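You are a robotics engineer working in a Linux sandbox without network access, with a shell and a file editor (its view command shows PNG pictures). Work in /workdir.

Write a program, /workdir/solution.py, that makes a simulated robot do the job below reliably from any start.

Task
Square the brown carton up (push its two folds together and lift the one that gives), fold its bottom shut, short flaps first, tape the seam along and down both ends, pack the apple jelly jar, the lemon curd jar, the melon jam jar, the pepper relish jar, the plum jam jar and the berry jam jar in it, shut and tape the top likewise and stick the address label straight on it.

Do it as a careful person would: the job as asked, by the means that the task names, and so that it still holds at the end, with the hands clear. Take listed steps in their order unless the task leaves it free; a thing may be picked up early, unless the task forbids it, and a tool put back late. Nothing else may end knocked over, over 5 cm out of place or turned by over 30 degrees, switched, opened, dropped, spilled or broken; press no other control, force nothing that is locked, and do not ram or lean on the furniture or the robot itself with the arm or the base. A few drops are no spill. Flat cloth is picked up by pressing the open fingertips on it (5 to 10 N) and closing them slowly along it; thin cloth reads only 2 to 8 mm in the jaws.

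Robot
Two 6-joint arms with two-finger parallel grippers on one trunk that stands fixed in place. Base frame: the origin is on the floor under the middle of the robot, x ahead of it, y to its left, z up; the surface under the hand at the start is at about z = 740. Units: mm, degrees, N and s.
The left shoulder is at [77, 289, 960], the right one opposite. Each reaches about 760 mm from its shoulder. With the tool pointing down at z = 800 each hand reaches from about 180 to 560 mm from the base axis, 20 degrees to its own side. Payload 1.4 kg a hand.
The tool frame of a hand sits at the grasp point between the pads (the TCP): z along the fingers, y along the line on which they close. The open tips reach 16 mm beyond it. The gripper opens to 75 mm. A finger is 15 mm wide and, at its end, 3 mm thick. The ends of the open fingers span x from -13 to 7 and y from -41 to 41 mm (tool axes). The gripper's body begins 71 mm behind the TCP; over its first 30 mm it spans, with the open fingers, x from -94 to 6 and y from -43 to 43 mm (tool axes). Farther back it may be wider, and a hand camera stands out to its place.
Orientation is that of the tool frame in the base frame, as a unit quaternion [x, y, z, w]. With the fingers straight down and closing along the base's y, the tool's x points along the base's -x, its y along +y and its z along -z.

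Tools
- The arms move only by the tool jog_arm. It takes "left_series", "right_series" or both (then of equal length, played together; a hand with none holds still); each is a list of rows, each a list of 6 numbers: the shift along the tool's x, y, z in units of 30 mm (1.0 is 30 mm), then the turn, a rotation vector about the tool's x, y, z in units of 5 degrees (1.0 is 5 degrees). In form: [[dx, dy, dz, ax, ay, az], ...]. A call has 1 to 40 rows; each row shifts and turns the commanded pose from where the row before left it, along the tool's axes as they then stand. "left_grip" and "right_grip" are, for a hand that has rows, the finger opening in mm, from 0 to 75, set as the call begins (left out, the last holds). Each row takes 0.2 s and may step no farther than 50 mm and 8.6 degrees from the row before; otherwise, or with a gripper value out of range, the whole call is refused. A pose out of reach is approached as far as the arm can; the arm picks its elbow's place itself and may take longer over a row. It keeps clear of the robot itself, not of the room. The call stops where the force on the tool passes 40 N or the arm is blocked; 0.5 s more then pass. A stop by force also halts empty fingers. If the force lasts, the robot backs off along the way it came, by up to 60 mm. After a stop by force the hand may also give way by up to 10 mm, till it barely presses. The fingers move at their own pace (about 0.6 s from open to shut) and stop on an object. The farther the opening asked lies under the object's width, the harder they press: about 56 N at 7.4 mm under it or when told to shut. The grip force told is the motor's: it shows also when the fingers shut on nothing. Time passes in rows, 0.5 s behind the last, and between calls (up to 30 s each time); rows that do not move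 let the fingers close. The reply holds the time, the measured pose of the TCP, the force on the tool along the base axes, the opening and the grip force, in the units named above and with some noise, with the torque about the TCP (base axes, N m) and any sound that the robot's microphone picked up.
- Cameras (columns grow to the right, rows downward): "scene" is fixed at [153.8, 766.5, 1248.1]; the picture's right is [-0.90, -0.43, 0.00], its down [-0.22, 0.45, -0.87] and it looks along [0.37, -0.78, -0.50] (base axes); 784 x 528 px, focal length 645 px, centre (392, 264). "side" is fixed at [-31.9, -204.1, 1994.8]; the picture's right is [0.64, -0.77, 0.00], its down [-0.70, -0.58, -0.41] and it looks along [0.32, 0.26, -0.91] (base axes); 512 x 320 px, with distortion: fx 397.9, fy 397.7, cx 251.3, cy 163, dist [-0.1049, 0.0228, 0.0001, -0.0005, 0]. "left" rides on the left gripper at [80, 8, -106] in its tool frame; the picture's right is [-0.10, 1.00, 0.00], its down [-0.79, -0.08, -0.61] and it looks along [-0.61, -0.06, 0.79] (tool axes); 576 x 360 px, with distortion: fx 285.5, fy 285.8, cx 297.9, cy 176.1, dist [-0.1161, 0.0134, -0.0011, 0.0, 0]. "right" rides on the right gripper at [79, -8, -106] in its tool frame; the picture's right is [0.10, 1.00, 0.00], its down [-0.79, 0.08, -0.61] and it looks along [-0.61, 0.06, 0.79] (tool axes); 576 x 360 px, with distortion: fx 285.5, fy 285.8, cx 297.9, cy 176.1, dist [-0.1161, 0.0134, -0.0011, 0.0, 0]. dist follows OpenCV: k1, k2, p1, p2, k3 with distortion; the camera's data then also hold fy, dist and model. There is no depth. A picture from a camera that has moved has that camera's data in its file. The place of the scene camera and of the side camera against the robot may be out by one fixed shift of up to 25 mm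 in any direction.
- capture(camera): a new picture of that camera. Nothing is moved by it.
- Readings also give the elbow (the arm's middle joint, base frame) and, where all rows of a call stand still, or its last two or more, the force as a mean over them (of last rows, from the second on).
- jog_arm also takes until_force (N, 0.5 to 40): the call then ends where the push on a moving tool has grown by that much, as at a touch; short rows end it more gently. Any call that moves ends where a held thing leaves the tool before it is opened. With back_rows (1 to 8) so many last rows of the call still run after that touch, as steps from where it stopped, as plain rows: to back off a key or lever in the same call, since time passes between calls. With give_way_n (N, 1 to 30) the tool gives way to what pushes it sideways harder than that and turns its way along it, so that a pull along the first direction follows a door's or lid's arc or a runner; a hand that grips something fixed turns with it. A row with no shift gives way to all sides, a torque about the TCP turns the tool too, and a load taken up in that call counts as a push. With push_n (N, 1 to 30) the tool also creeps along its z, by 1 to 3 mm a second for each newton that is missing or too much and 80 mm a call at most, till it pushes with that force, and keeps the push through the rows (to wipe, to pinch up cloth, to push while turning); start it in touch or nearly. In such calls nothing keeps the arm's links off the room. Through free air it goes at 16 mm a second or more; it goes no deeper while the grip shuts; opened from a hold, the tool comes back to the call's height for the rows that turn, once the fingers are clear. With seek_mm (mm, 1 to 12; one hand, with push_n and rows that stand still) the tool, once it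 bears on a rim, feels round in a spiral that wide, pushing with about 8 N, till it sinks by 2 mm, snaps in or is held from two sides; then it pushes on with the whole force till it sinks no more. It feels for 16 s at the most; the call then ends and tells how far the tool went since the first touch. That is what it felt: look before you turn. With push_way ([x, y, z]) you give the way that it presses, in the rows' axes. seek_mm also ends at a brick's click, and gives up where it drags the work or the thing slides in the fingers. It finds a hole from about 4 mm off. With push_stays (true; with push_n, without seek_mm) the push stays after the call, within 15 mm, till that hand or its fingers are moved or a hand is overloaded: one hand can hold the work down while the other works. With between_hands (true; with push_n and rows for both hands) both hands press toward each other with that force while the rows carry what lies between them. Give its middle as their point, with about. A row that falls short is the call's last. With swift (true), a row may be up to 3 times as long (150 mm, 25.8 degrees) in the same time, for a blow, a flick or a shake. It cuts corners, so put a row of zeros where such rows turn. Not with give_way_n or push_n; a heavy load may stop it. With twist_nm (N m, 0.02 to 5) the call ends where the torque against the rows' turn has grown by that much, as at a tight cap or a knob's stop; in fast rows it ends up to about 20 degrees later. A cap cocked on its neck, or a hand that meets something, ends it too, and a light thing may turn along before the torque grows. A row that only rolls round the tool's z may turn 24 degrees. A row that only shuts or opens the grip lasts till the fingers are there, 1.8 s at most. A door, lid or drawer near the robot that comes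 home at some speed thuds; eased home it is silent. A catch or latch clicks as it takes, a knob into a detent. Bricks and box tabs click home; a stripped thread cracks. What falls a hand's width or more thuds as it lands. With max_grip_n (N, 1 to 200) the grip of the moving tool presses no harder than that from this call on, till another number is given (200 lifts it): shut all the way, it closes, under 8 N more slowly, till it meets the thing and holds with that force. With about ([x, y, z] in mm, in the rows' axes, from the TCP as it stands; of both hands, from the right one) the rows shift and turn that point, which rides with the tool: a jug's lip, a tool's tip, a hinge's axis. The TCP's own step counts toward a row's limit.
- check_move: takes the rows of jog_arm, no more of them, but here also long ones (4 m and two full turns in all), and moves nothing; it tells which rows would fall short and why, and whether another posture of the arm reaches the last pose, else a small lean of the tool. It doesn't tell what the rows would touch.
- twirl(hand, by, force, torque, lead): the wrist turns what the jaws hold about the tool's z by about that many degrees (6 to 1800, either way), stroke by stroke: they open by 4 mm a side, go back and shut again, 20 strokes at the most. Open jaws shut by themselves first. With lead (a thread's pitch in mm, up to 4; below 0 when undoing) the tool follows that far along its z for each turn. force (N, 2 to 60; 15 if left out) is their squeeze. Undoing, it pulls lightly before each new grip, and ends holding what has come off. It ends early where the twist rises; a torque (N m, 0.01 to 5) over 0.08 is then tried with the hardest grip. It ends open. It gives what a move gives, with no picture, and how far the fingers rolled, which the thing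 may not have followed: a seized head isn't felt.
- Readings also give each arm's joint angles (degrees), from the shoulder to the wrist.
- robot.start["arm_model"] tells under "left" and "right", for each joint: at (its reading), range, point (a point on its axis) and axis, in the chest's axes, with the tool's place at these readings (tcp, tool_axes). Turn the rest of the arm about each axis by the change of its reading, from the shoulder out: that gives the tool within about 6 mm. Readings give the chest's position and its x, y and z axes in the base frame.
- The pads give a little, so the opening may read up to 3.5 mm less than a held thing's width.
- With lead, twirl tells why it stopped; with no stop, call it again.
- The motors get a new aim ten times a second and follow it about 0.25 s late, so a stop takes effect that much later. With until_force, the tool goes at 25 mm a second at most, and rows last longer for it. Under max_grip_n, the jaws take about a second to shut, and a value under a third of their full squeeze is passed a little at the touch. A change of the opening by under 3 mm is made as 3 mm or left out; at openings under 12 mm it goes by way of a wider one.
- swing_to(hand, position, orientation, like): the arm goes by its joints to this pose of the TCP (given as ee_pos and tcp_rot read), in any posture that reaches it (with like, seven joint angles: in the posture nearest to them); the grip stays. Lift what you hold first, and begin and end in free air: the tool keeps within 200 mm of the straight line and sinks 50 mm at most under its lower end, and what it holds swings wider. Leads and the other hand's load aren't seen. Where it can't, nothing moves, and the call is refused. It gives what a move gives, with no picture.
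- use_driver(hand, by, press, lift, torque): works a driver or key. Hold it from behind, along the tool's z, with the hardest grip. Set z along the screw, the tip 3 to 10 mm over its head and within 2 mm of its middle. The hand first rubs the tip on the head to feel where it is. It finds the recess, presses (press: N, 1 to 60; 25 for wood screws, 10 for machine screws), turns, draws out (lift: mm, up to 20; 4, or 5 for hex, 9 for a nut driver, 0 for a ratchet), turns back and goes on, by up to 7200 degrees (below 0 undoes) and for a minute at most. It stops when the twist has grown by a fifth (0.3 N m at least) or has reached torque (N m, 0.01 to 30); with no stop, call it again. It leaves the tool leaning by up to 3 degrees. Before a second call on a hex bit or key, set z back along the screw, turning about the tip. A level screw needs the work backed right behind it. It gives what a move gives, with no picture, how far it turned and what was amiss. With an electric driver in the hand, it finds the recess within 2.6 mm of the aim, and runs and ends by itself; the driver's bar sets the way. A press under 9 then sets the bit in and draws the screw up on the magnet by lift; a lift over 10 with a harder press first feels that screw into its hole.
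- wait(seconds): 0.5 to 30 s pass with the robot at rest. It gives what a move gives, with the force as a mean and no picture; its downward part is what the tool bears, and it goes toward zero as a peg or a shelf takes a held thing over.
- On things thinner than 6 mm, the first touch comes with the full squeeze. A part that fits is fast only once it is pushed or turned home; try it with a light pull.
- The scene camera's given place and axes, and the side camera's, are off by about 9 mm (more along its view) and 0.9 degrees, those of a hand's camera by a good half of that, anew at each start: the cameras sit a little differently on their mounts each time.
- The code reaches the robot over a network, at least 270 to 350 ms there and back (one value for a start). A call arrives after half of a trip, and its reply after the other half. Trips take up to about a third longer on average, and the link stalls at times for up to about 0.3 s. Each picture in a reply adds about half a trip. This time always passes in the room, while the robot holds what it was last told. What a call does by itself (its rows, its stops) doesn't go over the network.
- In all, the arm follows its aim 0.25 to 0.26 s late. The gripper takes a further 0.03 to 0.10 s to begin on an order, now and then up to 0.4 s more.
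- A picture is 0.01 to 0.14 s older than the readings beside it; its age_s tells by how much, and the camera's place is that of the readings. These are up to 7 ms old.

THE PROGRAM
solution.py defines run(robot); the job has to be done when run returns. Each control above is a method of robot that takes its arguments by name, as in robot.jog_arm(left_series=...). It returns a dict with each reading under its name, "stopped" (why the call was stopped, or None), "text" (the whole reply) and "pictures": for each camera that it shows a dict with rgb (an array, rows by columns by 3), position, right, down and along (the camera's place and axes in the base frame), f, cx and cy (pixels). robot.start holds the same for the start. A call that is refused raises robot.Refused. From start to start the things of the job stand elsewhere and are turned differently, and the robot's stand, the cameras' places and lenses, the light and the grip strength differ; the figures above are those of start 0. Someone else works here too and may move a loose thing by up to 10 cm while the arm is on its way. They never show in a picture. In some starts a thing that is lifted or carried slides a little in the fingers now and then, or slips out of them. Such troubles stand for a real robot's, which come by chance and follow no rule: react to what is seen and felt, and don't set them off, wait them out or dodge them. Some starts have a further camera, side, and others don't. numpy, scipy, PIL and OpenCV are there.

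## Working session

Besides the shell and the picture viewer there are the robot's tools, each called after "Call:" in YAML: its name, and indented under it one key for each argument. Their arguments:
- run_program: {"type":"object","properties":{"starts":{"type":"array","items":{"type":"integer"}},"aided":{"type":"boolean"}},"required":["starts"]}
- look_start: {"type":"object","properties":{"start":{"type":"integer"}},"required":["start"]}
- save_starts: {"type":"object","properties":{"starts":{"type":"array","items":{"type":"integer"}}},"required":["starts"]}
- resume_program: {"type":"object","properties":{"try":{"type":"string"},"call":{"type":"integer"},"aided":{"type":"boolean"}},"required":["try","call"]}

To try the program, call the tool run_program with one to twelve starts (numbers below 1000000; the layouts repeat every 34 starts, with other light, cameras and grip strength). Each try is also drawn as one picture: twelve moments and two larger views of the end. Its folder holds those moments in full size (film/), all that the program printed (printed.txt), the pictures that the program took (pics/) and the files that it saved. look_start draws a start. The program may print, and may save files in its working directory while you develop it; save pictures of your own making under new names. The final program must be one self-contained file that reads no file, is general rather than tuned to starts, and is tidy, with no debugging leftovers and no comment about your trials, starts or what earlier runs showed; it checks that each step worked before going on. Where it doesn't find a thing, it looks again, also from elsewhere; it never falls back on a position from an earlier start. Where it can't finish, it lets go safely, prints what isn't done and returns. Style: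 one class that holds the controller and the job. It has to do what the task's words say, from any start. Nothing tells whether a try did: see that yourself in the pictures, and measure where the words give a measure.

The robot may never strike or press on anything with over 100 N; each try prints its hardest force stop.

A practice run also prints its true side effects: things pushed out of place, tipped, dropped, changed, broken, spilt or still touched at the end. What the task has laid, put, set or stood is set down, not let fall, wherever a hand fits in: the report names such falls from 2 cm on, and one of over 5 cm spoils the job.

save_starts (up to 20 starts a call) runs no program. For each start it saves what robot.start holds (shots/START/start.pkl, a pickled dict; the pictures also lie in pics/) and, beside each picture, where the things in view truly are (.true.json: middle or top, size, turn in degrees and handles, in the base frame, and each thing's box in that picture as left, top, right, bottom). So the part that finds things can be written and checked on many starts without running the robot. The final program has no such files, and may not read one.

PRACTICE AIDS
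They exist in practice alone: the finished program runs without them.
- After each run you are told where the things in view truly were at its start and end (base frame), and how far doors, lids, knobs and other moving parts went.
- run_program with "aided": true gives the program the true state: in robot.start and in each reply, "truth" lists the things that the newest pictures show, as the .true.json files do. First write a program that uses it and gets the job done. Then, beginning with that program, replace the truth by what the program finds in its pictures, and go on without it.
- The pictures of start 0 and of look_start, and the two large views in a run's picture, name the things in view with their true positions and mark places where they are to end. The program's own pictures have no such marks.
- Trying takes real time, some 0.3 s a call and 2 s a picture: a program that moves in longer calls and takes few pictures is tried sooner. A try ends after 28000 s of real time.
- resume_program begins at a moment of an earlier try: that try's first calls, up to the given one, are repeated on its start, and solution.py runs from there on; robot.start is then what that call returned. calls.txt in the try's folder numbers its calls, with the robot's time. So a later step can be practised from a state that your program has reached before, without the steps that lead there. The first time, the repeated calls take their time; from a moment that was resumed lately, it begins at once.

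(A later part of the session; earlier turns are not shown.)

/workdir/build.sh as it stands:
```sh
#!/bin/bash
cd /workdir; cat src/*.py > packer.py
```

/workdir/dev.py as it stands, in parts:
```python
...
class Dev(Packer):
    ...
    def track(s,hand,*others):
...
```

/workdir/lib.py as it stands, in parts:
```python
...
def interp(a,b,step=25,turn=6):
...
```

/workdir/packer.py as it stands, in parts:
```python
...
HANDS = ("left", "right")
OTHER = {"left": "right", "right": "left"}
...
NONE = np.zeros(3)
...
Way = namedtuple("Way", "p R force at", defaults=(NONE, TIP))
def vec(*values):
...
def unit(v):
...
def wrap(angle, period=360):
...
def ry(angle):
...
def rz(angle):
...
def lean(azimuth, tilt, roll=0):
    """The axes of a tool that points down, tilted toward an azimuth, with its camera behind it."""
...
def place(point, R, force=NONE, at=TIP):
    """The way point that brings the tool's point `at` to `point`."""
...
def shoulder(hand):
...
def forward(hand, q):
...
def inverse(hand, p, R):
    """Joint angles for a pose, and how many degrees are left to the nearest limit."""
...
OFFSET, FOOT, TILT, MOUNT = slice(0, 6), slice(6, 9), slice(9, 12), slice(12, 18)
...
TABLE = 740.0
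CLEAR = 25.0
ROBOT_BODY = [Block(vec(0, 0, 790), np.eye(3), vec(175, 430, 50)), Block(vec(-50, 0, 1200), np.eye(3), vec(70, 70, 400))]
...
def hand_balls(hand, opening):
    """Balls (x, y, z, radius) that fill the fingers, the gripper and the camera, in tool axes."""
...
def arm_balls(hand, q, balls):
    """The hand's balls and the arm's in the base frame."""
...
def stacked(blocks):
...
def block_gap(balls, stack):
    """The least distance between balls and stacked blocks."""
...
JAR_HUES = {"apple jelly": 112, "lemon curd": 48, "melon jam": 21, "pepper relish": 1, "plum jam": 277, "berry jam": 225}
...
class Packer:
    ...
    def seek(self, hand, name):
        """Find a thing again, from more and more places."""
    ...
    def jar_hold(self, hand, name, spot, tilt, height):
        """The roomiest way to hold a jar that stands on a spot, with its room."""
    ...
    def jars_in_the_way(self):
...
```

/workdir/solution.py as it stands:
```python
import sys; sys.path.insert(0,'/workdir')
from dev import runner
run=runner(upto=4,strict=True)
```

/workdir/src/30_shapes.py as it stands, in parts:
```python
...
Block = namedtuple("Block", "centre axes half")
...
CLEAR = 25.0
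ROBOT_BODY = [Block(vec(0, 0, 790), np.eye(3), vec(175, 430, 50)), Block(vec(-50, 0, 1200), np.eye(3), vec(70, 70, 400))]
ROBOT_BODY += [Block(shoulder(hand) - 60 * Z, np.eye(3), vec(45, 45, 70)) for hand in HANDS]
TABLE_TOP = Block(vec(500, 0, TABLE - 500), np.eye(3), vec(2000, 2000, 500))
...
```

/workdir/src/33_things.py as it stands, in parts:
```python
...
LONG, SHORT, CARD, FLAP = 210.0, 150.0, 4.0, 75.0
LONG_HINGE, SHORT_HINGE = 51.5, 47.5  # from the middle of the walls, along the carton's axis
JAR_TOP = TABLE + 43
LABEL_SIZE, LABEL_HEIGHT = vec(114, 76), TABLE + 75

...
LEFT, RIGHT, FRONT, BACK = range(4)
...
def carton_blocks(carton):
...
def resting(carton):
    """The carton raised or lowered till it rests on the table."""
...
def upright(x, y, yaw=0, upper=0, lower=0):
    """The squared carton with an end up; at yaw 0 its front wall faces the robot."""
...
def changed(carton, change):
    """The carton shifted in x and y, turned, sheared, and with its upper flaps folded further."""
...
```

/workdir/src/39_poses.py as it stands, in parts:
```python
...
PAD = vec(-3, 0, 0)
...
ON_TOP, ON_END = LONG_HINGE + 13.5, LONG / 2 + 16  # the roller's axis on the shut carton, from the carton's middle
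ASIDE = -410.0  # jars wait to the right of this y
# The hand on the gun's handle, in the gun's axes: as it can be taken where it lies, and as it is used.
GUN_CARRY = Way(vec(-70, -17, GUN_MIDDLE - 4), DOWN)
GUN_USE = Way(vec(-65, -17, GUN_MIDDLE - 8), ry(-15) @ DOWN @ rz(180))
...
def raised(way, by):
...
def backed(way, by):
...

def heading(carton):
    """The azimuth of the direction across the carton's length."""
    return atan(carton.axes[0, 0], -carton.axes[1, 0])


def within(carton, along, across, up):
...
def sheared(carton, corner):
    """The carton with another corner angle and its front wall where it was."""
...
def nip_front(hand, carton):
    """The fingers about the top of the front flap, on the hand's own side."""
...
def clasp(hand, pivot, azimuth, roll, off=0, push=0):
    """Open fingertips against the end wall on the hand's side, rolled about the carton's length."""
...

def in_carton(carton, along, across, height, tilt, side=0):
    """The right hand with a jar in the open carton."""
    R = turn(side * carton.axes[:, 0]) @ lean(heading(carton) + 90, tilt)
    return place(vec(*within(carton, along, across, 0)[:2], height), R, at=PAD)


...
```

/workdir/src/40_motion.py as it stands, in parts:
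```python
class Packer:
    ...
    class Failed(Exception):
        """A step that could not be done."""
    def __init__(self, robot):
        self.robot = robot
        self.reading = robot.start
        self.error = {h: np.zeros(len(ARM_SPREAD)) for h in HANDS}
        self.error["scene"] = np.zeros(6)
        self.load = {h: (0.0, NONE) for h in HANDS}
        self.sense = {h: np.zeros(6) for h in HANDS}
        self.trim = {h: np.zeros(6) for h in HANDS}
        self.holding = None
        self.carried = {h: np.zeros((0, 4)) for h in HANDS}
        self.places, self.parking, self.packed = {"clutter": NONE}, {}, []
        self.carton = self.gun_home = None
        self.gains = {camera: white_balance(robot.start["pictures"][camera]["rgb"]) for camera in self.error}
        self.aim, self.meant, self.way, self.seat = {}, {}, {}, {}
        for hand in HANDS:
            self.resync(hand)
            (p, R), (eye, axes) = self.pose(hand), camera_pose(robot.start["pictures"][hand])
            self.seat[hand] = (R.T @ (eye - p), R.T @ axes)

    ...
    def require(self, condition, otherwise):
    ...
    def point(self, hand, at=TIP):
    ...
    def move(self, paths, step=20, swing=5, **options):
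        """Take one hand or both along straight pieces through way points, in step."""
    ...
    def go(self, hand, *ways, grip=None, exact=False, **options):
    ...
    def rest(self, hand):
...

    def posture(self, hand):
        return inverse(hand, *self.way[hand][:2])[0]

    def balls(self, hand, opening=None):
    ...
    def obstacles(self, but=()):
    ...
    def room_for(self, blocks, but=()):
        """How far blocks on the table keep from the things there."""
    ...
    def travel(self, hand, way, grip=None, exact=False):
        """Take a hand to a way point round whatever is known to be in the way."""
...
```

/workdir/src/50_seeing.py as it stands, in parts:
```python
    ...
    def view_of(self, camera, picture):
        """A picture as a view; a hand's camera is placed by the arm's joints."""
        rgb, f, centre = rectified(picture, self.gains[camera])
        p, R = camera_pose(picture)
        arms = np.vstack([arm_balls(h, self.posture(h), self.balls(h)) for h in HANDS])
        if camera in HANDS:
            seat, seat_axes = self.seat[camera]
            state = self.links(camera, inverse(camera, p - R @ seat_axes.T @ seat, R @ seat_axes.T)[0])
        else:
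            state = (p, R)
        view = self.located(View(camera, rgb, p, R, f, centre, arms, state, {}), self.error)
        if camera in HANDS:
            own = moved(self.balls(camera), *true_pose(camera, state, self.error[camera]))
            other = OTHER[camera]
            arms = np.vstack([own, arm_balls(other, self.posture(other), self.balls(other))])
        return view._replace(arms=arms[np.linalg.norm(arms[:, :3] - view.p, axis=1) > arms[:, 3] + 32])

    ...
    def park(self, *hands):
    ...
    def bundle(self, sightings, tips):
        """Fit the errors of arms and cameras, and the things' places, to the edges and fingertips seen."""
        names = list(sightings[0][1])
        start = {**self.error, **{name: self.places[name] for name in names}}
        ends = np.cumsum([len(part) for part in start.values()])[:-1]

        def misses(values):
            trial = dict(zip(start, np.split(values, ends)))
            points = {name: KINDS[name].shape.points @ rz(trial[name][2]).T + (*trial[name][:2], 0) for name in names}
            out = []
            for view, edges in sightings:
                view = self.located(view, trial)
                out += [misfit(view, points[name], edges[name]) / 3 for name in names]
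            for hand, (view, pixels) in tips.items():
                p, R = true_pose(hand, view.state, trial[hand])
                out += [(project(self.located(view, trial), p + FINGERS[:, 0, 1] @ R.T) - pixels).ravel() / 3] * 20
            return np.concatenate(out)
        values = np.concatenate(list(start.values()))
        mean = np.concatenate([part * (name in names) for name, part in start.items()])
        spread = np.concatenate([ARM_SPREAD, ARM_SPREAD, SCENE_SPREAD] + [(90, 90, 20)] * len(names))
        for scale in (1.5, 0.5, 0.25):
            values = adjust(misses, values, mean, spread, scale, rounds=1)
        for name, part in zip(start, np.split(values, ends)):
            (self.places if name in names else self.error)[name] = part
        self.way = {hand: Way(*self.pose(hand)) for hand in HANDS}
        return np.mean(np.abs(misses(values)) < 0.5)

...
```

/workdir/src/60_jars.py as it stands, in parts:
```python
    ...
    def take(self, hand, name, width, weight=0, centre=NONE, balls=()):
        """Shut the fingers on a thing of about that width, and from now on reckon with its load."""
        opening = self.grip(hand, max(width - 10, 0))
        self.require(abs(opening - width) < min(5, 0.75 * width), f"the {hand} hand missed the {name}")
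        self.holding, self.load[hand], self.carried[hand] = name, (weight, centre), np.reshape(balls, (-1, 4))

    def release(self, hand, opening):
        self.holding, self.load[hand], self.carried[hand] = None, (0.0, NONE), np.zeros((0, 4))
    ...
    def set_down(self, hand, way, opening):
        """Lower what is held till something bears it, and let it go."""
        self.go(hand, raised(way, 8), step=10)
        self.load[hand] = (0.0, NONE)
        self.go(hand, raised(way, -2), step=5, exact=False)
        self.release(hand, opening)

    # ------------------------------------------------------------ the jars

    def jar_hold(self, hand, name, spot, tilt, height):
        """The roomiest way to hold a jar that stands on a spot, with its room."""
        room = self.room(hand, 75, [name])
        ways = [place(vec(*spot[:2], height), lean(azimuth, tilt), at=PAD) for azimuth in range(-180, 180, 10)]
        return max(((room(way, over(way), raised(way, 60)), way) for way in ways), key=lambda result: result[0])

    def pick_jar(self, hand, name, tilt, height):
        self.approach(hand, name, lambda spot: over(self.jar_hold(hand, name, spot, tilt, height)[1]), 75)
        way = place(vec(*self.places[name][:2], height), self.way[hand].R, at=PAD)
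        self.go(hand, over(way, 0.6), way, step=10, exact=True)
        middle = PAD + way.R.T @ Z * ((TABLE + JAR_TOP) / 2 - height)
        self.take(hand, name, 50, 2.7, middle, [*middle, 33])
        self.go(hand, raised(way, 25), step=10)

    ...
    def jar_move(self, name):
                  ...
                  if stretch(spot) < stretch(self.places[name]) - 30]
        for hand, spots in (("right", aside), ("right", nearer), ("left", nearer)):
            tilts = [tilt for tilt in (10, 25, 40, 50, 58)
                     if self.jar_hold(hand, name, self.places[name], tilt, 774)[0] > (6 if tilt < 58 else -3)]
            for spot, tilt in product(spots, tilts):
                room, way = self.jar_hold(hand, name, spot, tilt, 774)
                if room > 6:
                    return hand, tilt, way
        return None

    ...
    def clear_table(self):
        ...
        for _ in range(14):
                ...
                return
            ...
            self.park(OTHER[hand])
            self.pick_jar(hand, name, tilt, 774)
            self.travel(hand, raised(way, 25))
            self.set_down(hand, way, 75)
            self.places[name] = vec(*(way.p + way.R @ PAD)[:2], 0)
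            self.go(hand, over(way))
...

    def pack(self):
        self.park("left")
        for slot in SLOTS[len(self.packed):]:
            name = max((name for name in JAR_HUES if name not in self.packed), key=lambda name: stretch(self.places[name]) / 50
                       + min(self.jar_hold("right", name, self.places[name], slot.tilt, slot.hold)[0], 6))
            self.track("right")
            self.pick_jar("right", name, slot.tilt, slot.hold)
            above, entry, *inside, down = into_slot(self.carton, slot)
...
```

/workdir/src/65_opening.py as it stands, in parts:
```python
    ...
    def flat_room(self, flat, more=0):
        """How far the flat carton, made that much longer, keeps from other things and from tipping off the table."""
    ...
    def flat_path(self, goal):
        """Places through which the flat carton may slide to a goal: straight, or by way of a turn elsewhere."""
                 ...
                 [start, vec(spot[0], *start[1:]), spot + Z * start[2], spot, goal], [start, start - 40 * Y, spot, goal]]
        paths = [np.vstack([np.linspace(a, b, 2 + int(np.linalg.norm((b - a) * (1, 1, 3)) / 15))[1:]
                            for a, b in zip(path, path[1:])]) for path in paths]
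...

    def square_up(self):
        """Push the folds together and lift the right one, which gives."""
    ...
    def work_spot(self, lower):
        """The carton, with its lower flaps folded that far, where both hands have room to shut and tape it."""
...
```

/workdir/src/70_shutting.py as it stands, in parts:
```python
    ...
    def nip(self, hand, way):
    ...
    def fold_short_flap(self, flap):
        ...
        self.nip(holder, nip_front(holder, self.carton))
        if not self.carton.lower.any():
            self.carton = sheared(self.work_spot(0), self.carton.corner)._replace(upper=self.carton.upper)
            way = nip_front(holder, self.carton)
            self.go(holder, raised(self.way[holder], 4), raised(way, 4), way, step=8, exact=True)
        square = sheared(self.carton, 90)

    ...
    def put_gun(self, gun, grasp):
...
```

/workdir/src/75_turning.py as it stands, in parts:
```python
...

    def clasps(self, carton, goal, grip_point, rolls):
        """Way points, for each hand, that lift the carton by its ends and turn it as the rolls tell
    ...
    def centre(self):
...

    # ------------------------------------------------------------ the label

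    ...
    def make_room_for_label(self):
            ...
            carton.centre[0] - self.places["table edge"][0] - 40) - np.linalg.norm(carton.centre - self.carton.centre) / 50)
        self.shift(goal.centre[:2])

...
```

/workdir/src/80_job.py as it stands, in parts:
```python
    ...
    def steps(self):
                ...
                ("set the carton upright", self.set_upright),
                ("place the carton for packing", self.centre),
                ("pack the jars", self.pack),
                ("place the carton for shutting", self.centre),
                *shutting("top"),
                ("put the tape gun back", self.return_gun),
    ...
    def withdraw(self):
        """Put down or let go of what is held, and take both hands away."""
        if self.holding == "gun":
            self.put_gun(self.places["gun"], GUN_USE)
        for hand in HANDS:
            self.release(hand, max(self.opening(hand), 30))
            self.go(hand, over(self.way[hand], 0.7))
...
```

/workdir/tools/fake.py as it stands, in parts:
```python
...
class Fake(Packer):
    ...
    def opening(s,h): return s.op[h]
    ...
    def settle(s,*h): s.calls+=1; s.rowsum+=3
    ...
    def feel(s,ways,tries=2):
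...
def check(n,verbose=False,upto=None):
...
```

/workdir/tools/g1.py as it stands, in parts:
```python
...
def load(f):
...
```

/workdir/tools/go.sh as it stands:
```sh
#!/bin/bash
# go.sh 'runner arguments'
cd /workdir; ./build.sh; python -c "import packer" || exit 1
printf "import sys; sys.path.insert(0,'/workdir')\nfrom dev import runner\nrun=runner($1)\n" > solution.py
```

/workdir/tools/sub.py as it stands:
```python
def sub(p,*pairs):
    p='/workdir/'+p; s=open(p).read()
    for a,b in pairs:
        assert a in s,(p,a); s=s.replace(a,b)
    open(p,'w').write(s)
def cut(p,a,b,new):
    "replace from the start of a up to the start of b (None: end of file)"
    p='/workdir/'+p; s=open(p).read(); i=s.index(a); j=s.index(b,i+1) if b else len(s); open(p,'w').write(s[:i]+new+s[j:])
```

```bash
cd /workdir; cat > tmp/t.py <<'EOF'
import sys; sys.path.insert(0,'/workdir')
from dev import *
class R0: start=None
d=Dev(R0(),'083_start0/1')
room,w=d.jar_hold('right','lemon curd',d.places['lemon curd'],10,774); q,m=inverse('right',w.p,w.R); print(room,w.p,w.R[:,2],w.R[:,0],q,m)
A=arm_balls('right',q,hand_balls('right',75)); print(A[24:]); print([block_gap(A[:-3],stacked([b])) for b in ROBOT_BODY])
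EOF
python tmp/t.py; python tools/mont.py tmp/m.png 2 700 runs/083_start0/pics/$(ls runs/083_start0/pics | grep scene.png | tail -1) start0/pics/000_side.png; grep -l check_move runs/*/solution.py
```

```text
12.109110100436954 [ 226.8 -181.3  773.5] [ 0.2 -0.1 -1. ] [-0.9  0.3 -0.2] [ 32.2   7.8 149.6  16.4  97.9  51.8] 25.380345007765555
[[ 247.9 -189.   899.3   32. ]
 [ 241.4 -186.6  938.7   34. ]
 [ 190.9 -176.8  904.3   14. ]
 [ 161.5 -166.1  891.7   12. ]
 [ 131.2 -155.1  872.8   22. ]
 [ 282.4 -159.7  950.3   37. ]
 [ 233.6 -190.5 1018.5   37. ]
 [ 237.  -188.4  981.7   37. ]
 [ 212.5 -203.8 1052.3   37. ]
 [ 191.5 -217.1 1086.2   37. ]
 [ 170.4 -230.4 1120.    37. ]
 [ 149.3 -243.7 1153.9   37. ]
 [ 128.2 -257.  1187.7   37. ]
 [ 107.1 -270.3 1221.6   37. ]
 [ 101.1 -274.1 1169.3   37. ]
 [  95.  -277.9 1116.9   37. ]
 [  89.  -281.7 1064.6   37. ]
 [  83.  -285.5 1012.3   37. ]]
[np.float64(10.840092850048677), np.float64(118.0330622485443), np.float64(387.2972180904749), np.float64(81.3239841297626)]
runs/003_start0/solution.py
runs/047_start0/solution.py
runs/060_start0/solution.py
runs/061_start0/solution.py
runs/081_start0/solution.py
```

View /workdir/tmp/m.png

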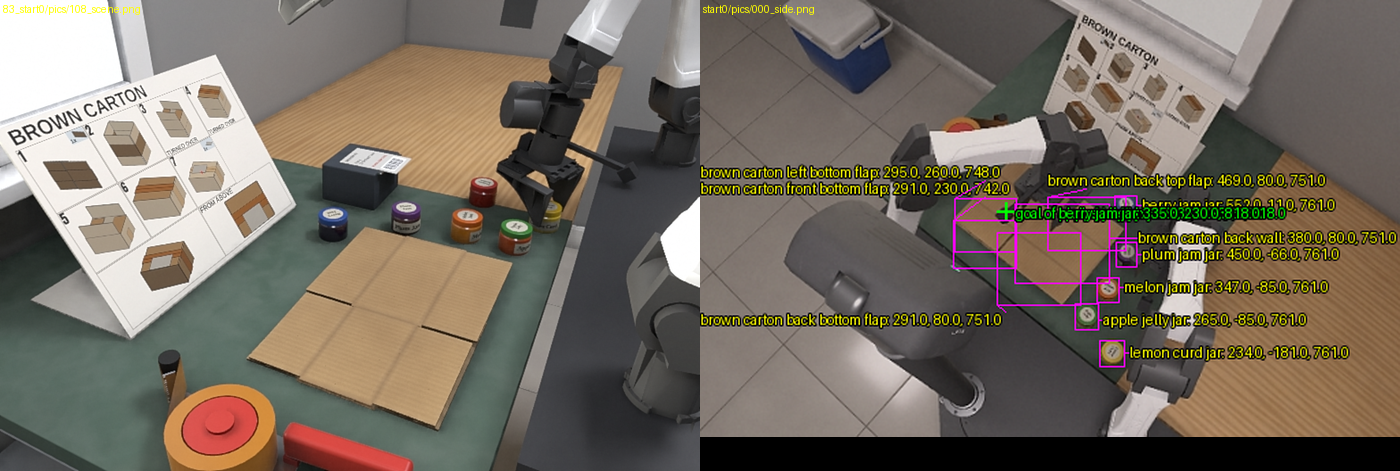

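```bash
cd /workdir; cat runs/081_start0/solution.py; cut -c1-200 runs/081_start0/log.txt | head -40
```

```text
import sys,time; sys.path.insert(0,'/workdir')
from exp1 import *
@safe
def run(robot):
    d=Dev(robot); rng=np.random.default_rng(0); out=[]
    d.swing({L:place([330,420,1000],DOWN),R:place([380,-300,1000],DOWN)})
    p0,R0=forward(R,d.aim[R])
    while len(out)<420:
        P=vec(rng.uniform(200,420),rng.uniform(-560,120),rng.uniform(770,1050)); O=lean(rng.uniform(-90,120),rng.uniform(0,85),rng.uniform(-110,110))
        q,m=inverse(R,P,O)
        if m<6: continue
        B=arm_balls(R,q,hand_balls(R,75))[:-7]
        if not 60<(B[:,0]-B[:,3]).min()<210 or (B[:,2]-B[:,3]).min()<745: continue
        r=robot.check_move(right_series=[np.r_[R0.T@(P-p0)/30,turn_of(R0.T@O)/5].tolist()])
        out.append((q,r['text']))
    pickle.dump(out,open('probe.pkl','wb'))cut: runs/081_start0/log.txt: No such file or directory
```

```bash
cd /workdir; cat > tmp/t.py <<'EOF'
import sys; sys.path.insert(0,'/workdir')
from dev import *
from collections import Counter as C
O=pickle.load(open('runs/081_start0/probe.pkl','rb'))
print(C(re.sub(r'[-\d.]+','#',t)[:150] for q,t in O).most_common(6))
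rows=[]
for q,t in O:
    A=arm_balls('right',q,hand_balls('right',75))[:-3]; g=[block_gap(A,stacked([b])) for b in ROBOT_BODY]; k=np.argmin([block_gap(a[None],stacked(ROBOT_BODY)) for a in A])
    rows.append((min(g),'body' in t,int(np.argmin(g)),k,A[k]))
print('blocked though clear'); 
for r in sorted(rows,key=lambda r:-r[0]):
    if r[1] and r[0]>-8: print(round(r[0]),r[2:])
print('free though inside')
for r in sorted(rows,key=lambda r:r[0])[:200]:
    if not r[1] and r[0]<0: print(round(r[0]),r[2:])
EOF
python tmp/t.py | head -90
```

```text
[('every row is in reach', 400), ("right hand would fall short: row # (row #: the arm would meet the robot's body; short by # mm and # degrees; no clear posture reaches the last pose fr", 19), ("right hand would fall short: row # (row #: the arm would meet the robot's body; short by # mm and # degrees; another posture of the arm reaches the la", 1)]
blocked though clear
9 (0, np.int64(11), array([191. ,  88.6, 854.9,  13. ]))
8 (3, np.int64(28), array([ 130.1, -334.7,  986.7,   22. ]))
-6 (0, np.int64(28), array([ 174.4, -364.5,  856.1,   22. ]))
-7 (0, np.int64(28), array([ 151.1, -187.2,  854.8,   22. ]))
free though inside
-11 (0, np.int64(13), array([179.4,  63.8, 841.5,  16. ]))
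-9 (0, np.int64(13), array([ 181.5, -110.6,  814.8,   16. ]))
-8 (0, np.int64(28), array([ 188.6, -139.5,  802.8,   22. ]))
-3 (0, np.int64(13), array([ 174.4, -289.1,  853.1,   16. ]))
0 (0, np.int64(0), array([ 182.6, -337. ,  841.9,    8. ]))
```

```bash
cd /workdir; python - <<'EOF'
import sys; sys.path.insert(0,'tools')
from sub import *
sub('src/30_shapes.py',("Block(vec(0, 0, 790), np.eye(3), vec(175, 430, 50))","Block(vec(0, 0, 795), np.eye(3), vec(172, 430, 60))"),("Block(shoulder(hand) - 60 * Z, np.eye(3), vec(45, 45, 70))","Block(shoulder(hand) - 40 * Z, np.eye(3), vec(50, 50, 80))"))
EOF
./build.sh; cat > tmp/t.py <<'EOF'
import sys; sys.path.insert(0,'/workdir/tools')
from fake import *
for n in map(int,sys.argv[1:]):
    d=check(n,upto=2)
    for name in d.jars_in_the_way():
        print('  ',name,d.places[name],{h:[round(d.jar_hold(h,name,d.places[name],t,774)[0]) for t in(10,25,40,50,58)] for h in HANDS},'flat',d.places['flat'],'label',d.places['label'],'leaflet',d.places['leaflet'],[d.places[k][:2].round().tolist() for k in JAR_HUES if k!=name])
EOF
python tmp/t.py 5 6 9 11 > tmp/a.txt & python tmp/t.py 17 18 24 30 > tmp/b.txt; wait; cat tmp/a.txt tmp/b.txt | grep -v "^cpu\|FAILED"
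```

```text
5
   plum jam [736. 111.   0.] {'left': [-368, -238, -111, -34, 3], 'right': [-548, -418, -292, -216, -162]} flat [420. 120.   0.] label [662. -61.  -3.] leaflet [878.  84.  -8.] [[459.0, -494.0], [375.0, -662.0], [459.0, -410.0], [375.0, -578.0], [375.0, -494.0]]
6
   berry jam [ 712. -138.    0.] {'left': [-537, -407, -281, -205, -151], 'right': [-307, -177, -50, -7, -1]} flat [420. -80.   0.] label [ 662. -253.   -3.] leaflet [818.  42. -12.] [[441.0, -494.0], [357.0, -662.0], [441.0, -410.0], [357.0, -578.0], [357.0, -494.0]]
9
   apple jelly [761.  94.   0.] {'left': [-426, -296, -169, -93, -39], 'right': [-575, -444, -318, -242, -188]} flat [420. -80.   0.] label [733. -96.   2.] leaflet [852. 238.   8.] [[363.0, -662.0], [363.0, -578.0], [447.0, -410.0], [363.0, -494.0], [447.0, -494.0]]
11
   lemon curd [ 225. -277.    0.] {'left': [-163, -33, -8, 7, 0], 'right': [-3, -4, 0, -2, -7]} flat [420. -20.   0.] label [ 591. -245.    0.] leaflet [724. 126. -16.] [[448.0, -410.0], [364.0, -494.0], [280.0, -578.0], [364.0, -410.0], [280.0, -494.0]]
17
   plum jam [683.  -2.   0.] {'left': [-349, -218, -92, -15, 1], 'right': [-345, -215, -88, -11, -10]} flat [420.  60.   0.] label [ 666. -114.   -3.] leaflet [720. 266.  -8.] [[315.0, -578.0], [483.0, -410.0], [315.0, -494.0], [399.0, -494.0], [399.0, -410.0]]
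18
   melon jam [718.  88.   0.] {'left': [-346, -216, -89, -12, 3], 'right': [-493, -363, -236, -160, -106]} flat [440. -80.   0.] label [ 717. -204.  -10.] leaflet [840.  28.   0.] [[393.0, -578.0], [393.0, -662.0], [477.0, -494.0], [393.0, -494.0], [477.0, -410.0]]
24
   melon jam [711.  84.   0.] {'left': [-336, -205, -78, 5, 3], 'right': [-477, -346, -220, -143, -90]} flat [440.  60.   0.] label [ 700. -110.    0.] leaflet [818. 224.   4.] [[483.0, -494.0], [399.0, -662.0], [399.0, -578.0], [399.0, -494.0], [483.0, -410.0]]
30
   plum jam [696. -45.   0.] {'left': [-412, -281, -155, -78, -24], 'right': [-334, -204, -77, 0, -7]} flat [420.   0.   0.] label [ 649. -175.   -1.] leaflet [770. 154.   4.] [[309.0, -494.0], [477.0, -410.0], [393.0, -494.0], [309.0, -578.0], [393.0, -410.0]]
```

```bash
cd /workdir; python - <<'EOF'
import sys; sys.path.insert(0,'tools')
from sub import *
sub('src/39_poses.py',('def in_carton(','''def on_jar(spot, azimuth, tilt, height):
    """The fingers about a jar; a hand that lies low takes it nearer to its tips."""
    return place(vec(*spot[:2], height), lean(azimuth, tilt), at=PAD + Z * np.interp(tilt, (45, 62), (0, 11)))


def in_carton('''))
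sub('src/60_jars.py',('''        ways = [place(vec(*spot[:2], height), lean(azimuth, tilt), at=PAD) for azimuth in range(-180, 180, 10)]''','''        ways = [on_jar(spot, azimuth, tilt, height) for azimuth in range(-180, 180, 10)]'''),
('''        way = place(vec(*self.places[name][:2], height), self.way[hand].R, at=PAD)
''','''        way = place(vec(*self.places[name][:2], height), self.way[hand].R, at=self.way[hand].at)
'''),
("middle = PAD + way.R.T","middle = way.at + way.R.T"),
('''            tilts = [tilt for tilt in (10, 25, 40, 50, 58)
                     if self.jar_hold(hand, name, self.places[name], tilt, 774)[0] > (6 if tilt < 58 else -3)]
            for spot, tilt in product(spots, tilts):
                room, way = self.jar_hold(hand, name, spot, tilt, 774)
                if room > 6:
                    return hand, tilt, way
''','''            tilts = [tilt for tilt in (10, 25, 40, -15, 50, 56, 63)
                     if self.jar_hold(hand, name, self.places[name], tilt, CARRY_HEIGHT)[0] > least]
            for spot, tilt in product(spots, tilts):
                room, way = self.jar_hold(hand, name, spot, tilt, CARRY_HEIGHT)
                if room > least:
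                    return hand, tilt, way
'''),
('''        for hand, spots in (("right", aside), ("right", nearer), ("left", nearer)):''','''        for least, (hand, spots) in product((6, 0), (("right", aside), ("right", nearer), ("left", nearer))):'''),
("self.pick_jar(hand, name, tilt, 774)","self.pick_jar(hand, name, tilt, CARRY_HEIGHT)"),
("way.p + way.R @ PAD","way.p + way.R @ way.at"))
sub('src/39_poses.py',("ASIDE = -410.0  # jars wait to the right of this y\n","ASIDE = -410.0  # jars wait to the right of this y\nCARRY_HEIGHT = TABLE + 35  # where a jar is held to be moved on the table\n"))
EOF
./build.sh; python tmp/t.py 5 6 9 11 21 > tmp/a.txt & python tmp/t.py 17 18 24 30 13 > tmp/b.txt; wait; cat tmp/a.txt tmp/b.txt
```

```text
5
cpu 20 calls 89 rows 756 pics 16
   move the jars aside: cpu 20 calls 87 {'reach': (-5, ['travel:1105', 'clear_table:1483'])} 
6
cpu 9 calls 68 rows 542 pics 12
9
cpu 18 calls 67 rows 560 pics 12
   FAILED move the jars aside: cannot reach the apple jelly ['clear_table:1478', 'require:903']
   apple jelly [761.  94.   0.] {'left': [-426, -296, -169, -88, -25], 'right': [-575, -444, -318, -237, -174]} flat [420. -80.   0.] label [733. -96.   2.] leaflet [852. 238.   8.] [[363.0, -662.0], [363.0, -578.0], [447.0, -410.0], [363.0, -494.0], [447.0, -494.0]]
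11
cpu 7 calls 68 rows 593 pics 12
21
cpu 6 calls 68 rows 643 pics 12
   move the jars aside: cpu 5 calls 66 {'label': (2, ['pick_jar:1441', 'clear_table:1482']), 'leaflet': (1, ['pick_jar:1441', 'clear_table:1482'])} 
17
cpu 11 calls 79 rows 684 pics 14
18
cpu 10 calls 79 rows 600 pics 14
24
cpu 9 calls 79 rows 650 pics 14
30
cpu 17 calls 67 rows 558 pics 12
   FAILED move the jars aside: cannot reach the plum jam ['clear_table:1478', 'require:903']
   plum jam [696. -45.   0.] {'left': [-412, -281, -155, -73, -7], 'right': [-334, -204, -77, -6, -5]} flat [420.   0.   0.] label [ 649. -175.   -1.] leaflet [770. 154.   4.] [[309.0, -494.0], [477.0, -410.0], [393.0, -494.0], [309.0, -578.0], [393.0, -410.0]]
13
cpu 8 calls 79 rows 654 pics 14
   move the jars aside: cpu 8 calls 77 {'reach': (-5, ['travel:1105', 'clear_table:1483'])} 
```

```bash
cd /workdir; grep -n "inverse(\|forward(\|arm_balls(" src/[4-9]*.py src/39*.py
```

```text
src/40_motion.py:39:        return inverse(hand, np.array(self.reading[hand + "_ee_pos"]), R)[0]
src/40_motion.py:71:        q = true_inverse(hand, way.p, way.R, self.error[hand])
src/40_motion.py:89:        p, R = forward(hand, start)
src/40_motion.py:92:            p1, R1 = forward(hand, q)
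src/40_motion.py:184:        return inverse(hand, *self.way[hand][:2])[0]
src/40_motion.py:198:        balls, beside = self.balls(hand, opening), arm_balls(other, self.posture(other), self.balls(other))
src/40_motion.py:202:            arm = arm_balls(hand, q, balls)
src/40_motion.py:212:            postures, margins = zip(*(inverse(hand, way.p, way.R) for way in ways))
src/40_motion.py:224:        goal, margin = inverse(hand, way.p, way.R)
src/40_motion.py:226:        above = [inverse(hand, w.p + Z * up - w.R[:, 2] * back, w.R) for w in (self.way[hand], way)
src/40_motion.py:234:            ways += [Way(*forward(hand, q)) for q in np.linspace(a, b, count + 1)[[*range(1, count + 1), count]]]
src/50_seeing.py:8:        arms = np.vstack([arm_balls(h, self.posture(h), self.balls(h)) for h in HANDS])
src/50_seeing.py:11:            state = self.links(camera, inverse(camera, p - R @ seat_axes.T @ seat, R @ seat_axes.T)[0])
src/50_seeing.py:18:            arms = np.vstack([own, arm_balls(other, self.posture(other), self.balls(other))])
src/50_seeing.py:41:                q, margin = inverse(hand, way.p, R)
src/50_seeing.py:55:            seen = [visible(scene._replace(arms=arm_balls(hand, inverse(hand, *way[:2])[0], self.balls(hand))), spots).mean()
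src/75_turning.py:73:        hand = np.vstack([arm_balls("right", inverse("right", *way[:2])[0], hand_balls("right", 44))
```

```bash
cd /workdir; python - <<'EOF'
import sys; sys.path.insert(0,'tools')
from sub import *
sub('src/40_motion.py',
('''    def posture(self, hand):
        return inverse(hand, *self.way[hand][:2])[0]
''','''    def reach(self, hand, way):
        """The arm's posture at a way point, and how many degrees it keeps from its limits."""
        return inverse(hand, way.p - self.error[hand][FOOT], way.R)

    def posture(self, hand):
        return self.reach(hand, self.way[hand])[0]

    def arm(self, hand, q, balls):
        return arm_balls(hand, q, balls) + (*self.error[hand][FOOT], 0)

    def arm_now(self, hand):
        return self.arm(hand, self.posture(hand), self.balls(hand))
'''),
('''        balls, beside = self.balls(hand, opening), arm_balls(other, self.posture(other), self.balls(other))
        blocks = self.obstacles([*but, self.holding])
''','''        balls, beside, blocks = self.balls(hand, opening), self.arm_now(other), self.obstacles([*but, self.holding])
'''),
("arm = arm_balls(hand, q, balls)","arm = self.arm(hand, q, balls)"),
("zip(*(inverse(hand, way.p, way.R) for way in ways))","zip(*(self.reach(hand, way) for way in ways))"),
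("goal, margin = inverse(hand, way.p, way.R)","goal, margin = self.reach(hand, way)"),
('''[inverse(hand, w.p + Z * up - w.R[:, 2] * back, w.R) for w in (self.way[hand], way)
                  for up''','''[self.reach(hand, raised(backed(end, back), up)) for end in (self.way[hand], way)
                 for up'''),
('''            ways += [Way(*forward(hand, q)) for q in np.linspace(a, b, count + 1)[[*range(1, count + 1), count]]]
''','''            poses = [forward(hand, q) for q in np.linspace(a, b, count + 1)[[*range(1, count + 1), count]]]
            ways += [Way(p + self.error[hand][FOOT], R) for p, R in poses]
'''),
("        self.holding = None\n","        self.holding = self.taken = None\n"))
sub('src/50_seeing.py',
("np.vstack([arm_balls(h, self.posture(h), self.balls(h)) for h in HANDS])","np.vstack([self.arm_now(hand) for hand in HANDS])"),
('''            other = OTHER[camera]
            arms = np.vstack([own, arm_balls(other, self.posture(other), self.balls(other))])
''','''            arms = np.vstack([own, self.arm_now(OTHER[camera])])
'''),
("q, margin = inverse(hand, way.p, R)","q, margin = self.reach(hand, way)"),
("arm_balls(hand, inverse(hand, *way[:2])[0], self.balls(hand))","self.arm(hand, self.reach(hand, way)[0], self.balls(hand))"),
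("+ [(90, 90, 20)] * len(names))","+ [(90, 90, 20 * (name not in JAR_HUES)) for name in names])"))
sub('src/39_poses.py',("np.interp(tilt, (45, 62), (0, 11))","np.interp(tilt, (45, 63, 65), (0, 11, 20))"),
("CARRY_HEIGHT = TABLE + 35","ABOUT_JAR = 68  # the opening with which the fingers go about a jar\nCARRY_HEIGHT = TABLE + 35"))
sub('src/60_jars.py',("self.room(hand, 75, [name])","self.room(hand, ABOUT_JAR, [name])"),("tilt, height)[1]), 75)","tilt, height)[1]), ABOUT_JAR)"),("self.set_down(hand, way, 75)","self.set_down(hand, way, ABOUT_JAR)"),
("(10, 25, 40, -15, 50, 56, 63)","(10, 25, 40, -15, 50, 56, 63, 65)"),("product((6, 0), ","product((6, 0, -6), "),
("        self.holding, self.load[hand], self.carried[hand] = name, (weight, centre), np.reshape(balls, (-1, 4))\n",
"        self.holding, self.load[hand], self.carried[hand] = name, (weight, centre), np.reshape(balls, (-1, 4))\n        self.taken = hand, self.way[hand], opening\n"),
("self.go(hand, raised(way, -2), step=5, exact=False)","self.go(hand, raised(way, -2), step=5)"),
('''    # ------------------------------------------------------------ the jars
''','''    def slide(self, name, path, top, offsets, weight):
        """Press a hand's open fingertips on top of a thing and slide it through places (x, y, yaw)
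        as far as the hand can go with it; gives the place reached."""
        rooms, press = {hand: self.room(hand, 75, [name, "table"]) for hand in HANDS}, 6 + weight / 2

        def stroke(hand, offset, azimuth, tilt):
            ways = (place(vec(*at[:2], top) + rz(at[2]) @ offset, lean(azimuth + at[2], tilt)) for at in path)
            ways = list(takewhile(lambda way: rooms[hand](way, raised(way, 50)) > 8, ways))
            return len(ways) and len(ways) + rooms[hand](ways[0], ways[-1]) / 10 - np.linalg.norm(offset) / 50, hand, ways
        _, hand, ways = max((stroke(*hold) for hold in product(HANDS, offsets, range(-180, 180, 20), (0, 16))),
                            key=lambda result: result[0])
        self.require(len(ways) > 1, "cannot slide the carton")
        self.park(OTHER[hand])
        self.travel(hand, raised(ways[0], 45), grip=75, exact=True)
        depth = self.feel({hand: ways[0]._replace(force=-6 * Z)})[hand]
        self.require(abs(depth) < 9, "the hand did not come down on the carton")
        pulls = unit(np.diff(path[:len(ways)] * (1, 1, 0), axis=0) + 0.1 * Z) * (1, 1, 0) * (press + weight) / 4
        self.go(hand, *(raised(way, -depth)._replace(force=pull - press * Z) for way, pull in zip(ways, [NONE, *pulls])), step=16)
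        self.go(hand, self.way[hand]._replace(force=-press * Z), ways[-1], raised(ways[-1], 50))
        return path[len(ways) - 1]

    # ------------------------------------------------------------ the jars
'''))
cut('src/65_opening.py','        paths = [np.vstack([np.linspace','    def square_up','''        return min(map(stepped, paths), key=lambda path: sum((CLEAR - self.flat_room(flat)) ** 2 + 10 for flat in path))

    def slide_flat(self, goal):
        for _ in range(7):
            self.park("right")
            self.seek("left", "flat")
            off = self.places["flat"] - goal
            if np.linalg.norm(off[:2]) < 12 and abs(wrap(off[2])) < 4:
                return
            self.places["flat"] = self.slide("flat", self.flat_path(goal), TABLE + 12, (NONE, -60 * X, 60 * X, 70 * Y, -70 * Y), 1.5)
        raise self.Failed("the flat carton does not go to its place")

''')
sub('src/39_poses.py',('def heading(carton):','''def stepped(places):
    """A path through places (x, y, yaw) in short steps."""
    return np.vstack([places[0], *(np.linspace(a, b, 2 + int(np.linalg.norm((b - a) * (1, 1, 3)) / 15))[1:]
                                   for a, b in zip(places, places[1:]))])


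def heading(carton):'''))
cut('src/75_turning.py','    def clasps','    # ------------------------------------------------------------ the label','''    def clasps(self, grip_point, goal, roll):
        """The carton, lifted by a point of its ends and tipped a quarter turn away from the robot
        onto a place, step by step; with each step the pivot, the azimuth and the hands' roll."""
        carton, steps = self.carton, []
        for t, up in [(0, 0), *((t, 12) for t in np.linspace(0, 1, 11)), (1, -3)]:
            left = max(0, 1 - 2 * t)
            axes = rz(heading(carton) * left) @ ry(90 * t) @ rz(-heading(carton)) @ carton.axes
            pivot = within(carton, *grip_point) * left + vec(*goal, 0) * (1 - left)
            between = resting(carton._replace(centre=pivot - axes @ grip_point, axes=axes))
            steps.append((between, within(between, *grip_point) + Z * up, heading(carton) * left, roll - 90 * t))
        return steps

    def quarter_turn(self, grip_point):
        """Tip the carton between both hands."""
        rooms = {hand: self.room(hand, 50, ["carton", "table"]) for hand in HANDS}
        wanted, edge = self.work_spot(90).centre[:2], self.places["table edge"][0]

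        def merit(goal, steps):
            hands = min(rooms[hand](*(clasp(hand, *steps[k][1:], off) for k, off in ((0, 25), (4, 0), (8, 0), (-1, 25))))
                        for hand in HANDS)
            space = min(self.room_for(carton_blocks(carton), ["carton"]) for carton, *_ in steps[3::3])
            return min(hands, 15) + 3 * min(hands, 2) + 2 * min(space, steps[-1][0].centre[0] - edge - 45, 12) \\
                - np.linalg.norm(goal - wanted) / 8
        self.shift(wanted, 22)
        plans = [(goal, self.clasps(grip_point, goal, roll))
                 for goal, roll in product(vec(*product(range(340, 461, 20), (-20, 0, 20))), (46, 54, 62))]
        steps = max(plans, key=lambda plan: merit(*plan))[1]
        for hand in HANDS:
            self.travel(hand, clasp(hand, *steps[0][1:], 25), grip=50)
        self.settle(*HANDS)
        self.move({hand: [clasp(hand, *steps[0][1:], 5), clasp(hand, *steps[0][1:], 1, 8)] for hand in HANDS}, step=4)
        self.move({hand: [clasp(hand, *step[1:], 1, 8) for step in steps[1:]] for hand in HANDS}, step=8, swing=3)
        self.carton = steps[-1][0]
        self.move({hand: [clasp(hand, *steps[-1][1:], off) for off in (4, 25)] for hand in HANDS}, step=8)

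    def tip_over(self):
        self.quarter_turn(vec(0, -15, 0))

    def set_upright(self):
        self.quarter_turn(vec(0, 0, -22))
        self.carton = upright(*self.carton.centre[:2], lower=90)

    def tow(self, hand, goal):
        """Draw the carton by the front flap, which the hand holds, till it stands like another."""
        way = nip_front(hand, goal)
        pull = unit(way.p - self.way[hand].p + 0.1 * Z) * (1, 1, 0) * self.weight() / 4
        self.go(hand, raised(self.way[hand], 3), raised(way, 3)._replace(force=pull), way, step=8, exact=True)
        self.carton = goal

    def weight(self):
        return 1.5 + JAR_WEIGHT * len(self.packed)

    def shift(self, goal, slack):
        """Look at the squared carton, and bring it to a place unless it is near enough."""
        for _ in range(4):
            self.park("left")
            self.track("right")
            carton = self.carton
            off = vec(*(goal - carton.centre[:2]), -heading(carton))
            if np.linalg.norm(off[:2]) < slack and abs(off[2]) < 6:
                return
            if carton.axes[2, 2] > 0.9 and carton.upper[FRONT] < 20:
                hand = HANDS[int(carton.centre[1] < 0)]
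                self.park(OTHER[hand])
                self.nip(hand, nip_front(hand, carton))
                self.tow(hand, changed(carton, np.r_[off, np.zeros(5)]))
                self.release(hand, 36)
                self.go(hand, backed(self.way[hand], 50))
            else:
                start = vec(*carton.centre[:2], heading(carton))
                top = carton.centre[2] + np.abs(carton.axes[2]) @ (0, SHORT / 2 + CARD, LONG_HINGE + 2)
                reached = self.slide("carton", stepped([start, start + off]), top, (NONE, 40 * Y, -40 * Y), self.weight())
                self.carton = changed(carton, np.r_[reached - start, np.zeros(5)])
        raise self.Failed("the carton does not go to its place")

''')
sub('src/75_turning.py',('arm_balls("right", inverse("right", *way[:2])[0], hand_balls("right", 44))','self.arm("right", self.reach("right", way)[0], hand_balls("right", 44))'),("self.shift(goal.centre[:2])","self.shift(goal.centre[:2], 14)"),
("        self.shift(wanted, 22)\n","        self.shift(vec(np.clip(self.carton.centre[0], wanted[0] - 30, wanted[0] + 40), -5), 28)\n"))
sub('src/33_things.py',("JAR_TOP = TABLE + 43\n","JAR_TOP, JAR_WEIGHT = TABLE + 43, 2.7\n"))
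sub('src/60_jars.py',("50, 2.7, middle","50, JAR_WEIGHT, middle"),('''            self.track("right")
            self.pick_jar("right"''','''            self.shift(self.work_spot(90).centre[:2], 40)
            self.pick_jar("right"'''),('''    def pack(self):
        self.park("left")
''','''    def pack(self):
'''))
sub('src/70_shutting.py',('''        if not self.carton.lower.any():
            self.carton = sheared(self.work_spot(0), self.carton.corner)._replace(upper=self.carton.upper)
            way = nip_front(holder, self.carton)
            self.go(holder, raised(self.way[holder], 4), raised(way, 4), way, step=8, exact=True)
''','''        goal = sheared(self.work_spot(self.carton.lower[0]), self.carton.corner)._replace(upper=self.carton.upper)
        if np.linalg.norm(goal.centre - self.carton.centre) > 20 or abs(heading(self.carton)) > 3:
            self.tow(holder, goal)
'''))
sub('src/80_job.py',('''                ("place the carton for packing", self.centre),
''',''),('''                ("place the carton for shutting", self.centre),
''',''),
('''        if self.holding == "gun":
            self.put_gun(self.places["gun"], GUN_USE)
''','''        if self.holding in ("gun", *JAR_HUES):
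            hand, way, width = self.taken
            self.rest(hand)
            if abs(self.opening(hand) - width) < 4:
                self.travel(hand, raised(way, 20), exact=True)
                self.set_down(hand, way, ABOUT_JAR)
            else:
                self.places[self.holding] = vec(*self.point(hand, self.load[hand][1])[:2], self.places[self.holding][2])
'''),("self.release(hand, max(self.opening(hand), 30))","self.release(hand, min(self.opening(hand) + 30, 75))"))
EOF
tools/go.sh "upto=5"; python tools/fake.py 0 9 21 > tmp/a.txt & python tools/fake.py 30 5 24 > tmp/b.txt; wait; cat tmp/a.txt tmp/b.txt
```

```text
0
cpu 124 calls 501 rows 5710 pics 78
   square the carton up: cpu 14 calls 24 {'label': (0, ['square_up:1596'])} 
   fold the bottom's front flap: cpu 3 calls 16 {'arms': (-7, ['fold_front_flap:1717'])} 
   set the carton upright: cpu 13 calls 9 {'reach': (-5, ['quarter_turn:1852', 'set_upright:1861'])} 
   fold the top's front flap: cpu 3 calls 16 {'arms': (-7, ['fold_front_flap:1717'])} 
9
cpu 33 calls 116 rows 1101 pics 19
   move the jars aside: cpu 12 calls 77 {'reach': (-5, ['travel:1122', 'clear_table:1521'])} 
   stand the carton up: cpu 3 calls 10 {'reach': (-1, ['stand_up:1640'])} 
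   FAILED lay the tape gun ready: the left hand cannot reach its place ['ready_gun:1757', 'take_gun:1726', 'approach:1392', 'travel:1111', 'require:910']
   lay the tape gun ready: cpu 5 calls 3 {'reach': (0, ['travel:1122', 'park:1172'])} 
21
cpu 57 calls 228 rows 2551 pics 35
   move the jars aside: cpu 10 calls 66 {'leaflet': (1, ['pick_jar:1479', 'clear_table:1520'])} 
   square the carton up: cpu 15 calls 24 {'label': (-5, ['follow:1603', 'square_up:1608'])} 
   fold the bottom's front flap: cpu 3 calls 16 {'arms': (-7, ['fold_front_flap:1717'])} 
   FAILED tip the carton over: the right hand cannot reach its place ['tip_over:1858', 'quarter_turn:1850', 'travel:1111', 'require:910']
30
cpu 112 calls 501 rows 5663 pics 78
   fold the bottom's front flap: cpu 3 calls 16 {'arms': (-7, ['fold_front_flap:1717'])} 
   set the carton upright: cpu 12 calls 9 {'reach': (1, ['quarter_turn:1852', 'set_upright:1861'])} 
   fold the top's front flap: cpu 3 calls 16 {'arms': (-7, ['fold_front_flap:1717'])} 
5
cpu 32 calls 116 rows 1106 pics 19
   move the jars aside: cpu 10 calls 77 {'reach': (-5, ['travel:1122', 'clear_table:1521'])} 
   stand the carton up: cpu 4 calls 10 {'reach': (-6, ['stand_up:1640'])} 
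   FAILED lay the tape gun ready: the left hand cannot reach its place ['ready_gun:1757', 'take_gun:1726', 'approach:1392', 'travel:1111', 'require:910']
   lay the tape gun ready: cpu 4 calls 3 {'reach': (-5, ['travel:1122', 'park:1172'])} 
24
cpu 28 calls 116 rows 1117 pics 19
   stand the carton up: cpu 4 calls 10 {'reach': (-17, ['stand_up:1640'])} 
   FAILED lay the tape gun ready: the left hand cannot reach its place ['ready_gun:1757', 'take_gun:1726', 'approach:1392', 'travel:1111', 'require:910']
   lay the tape gun ready: cpu 4 calls 3 {'reach': (-11, ['travel:1122', 'park:1172'])} 
```

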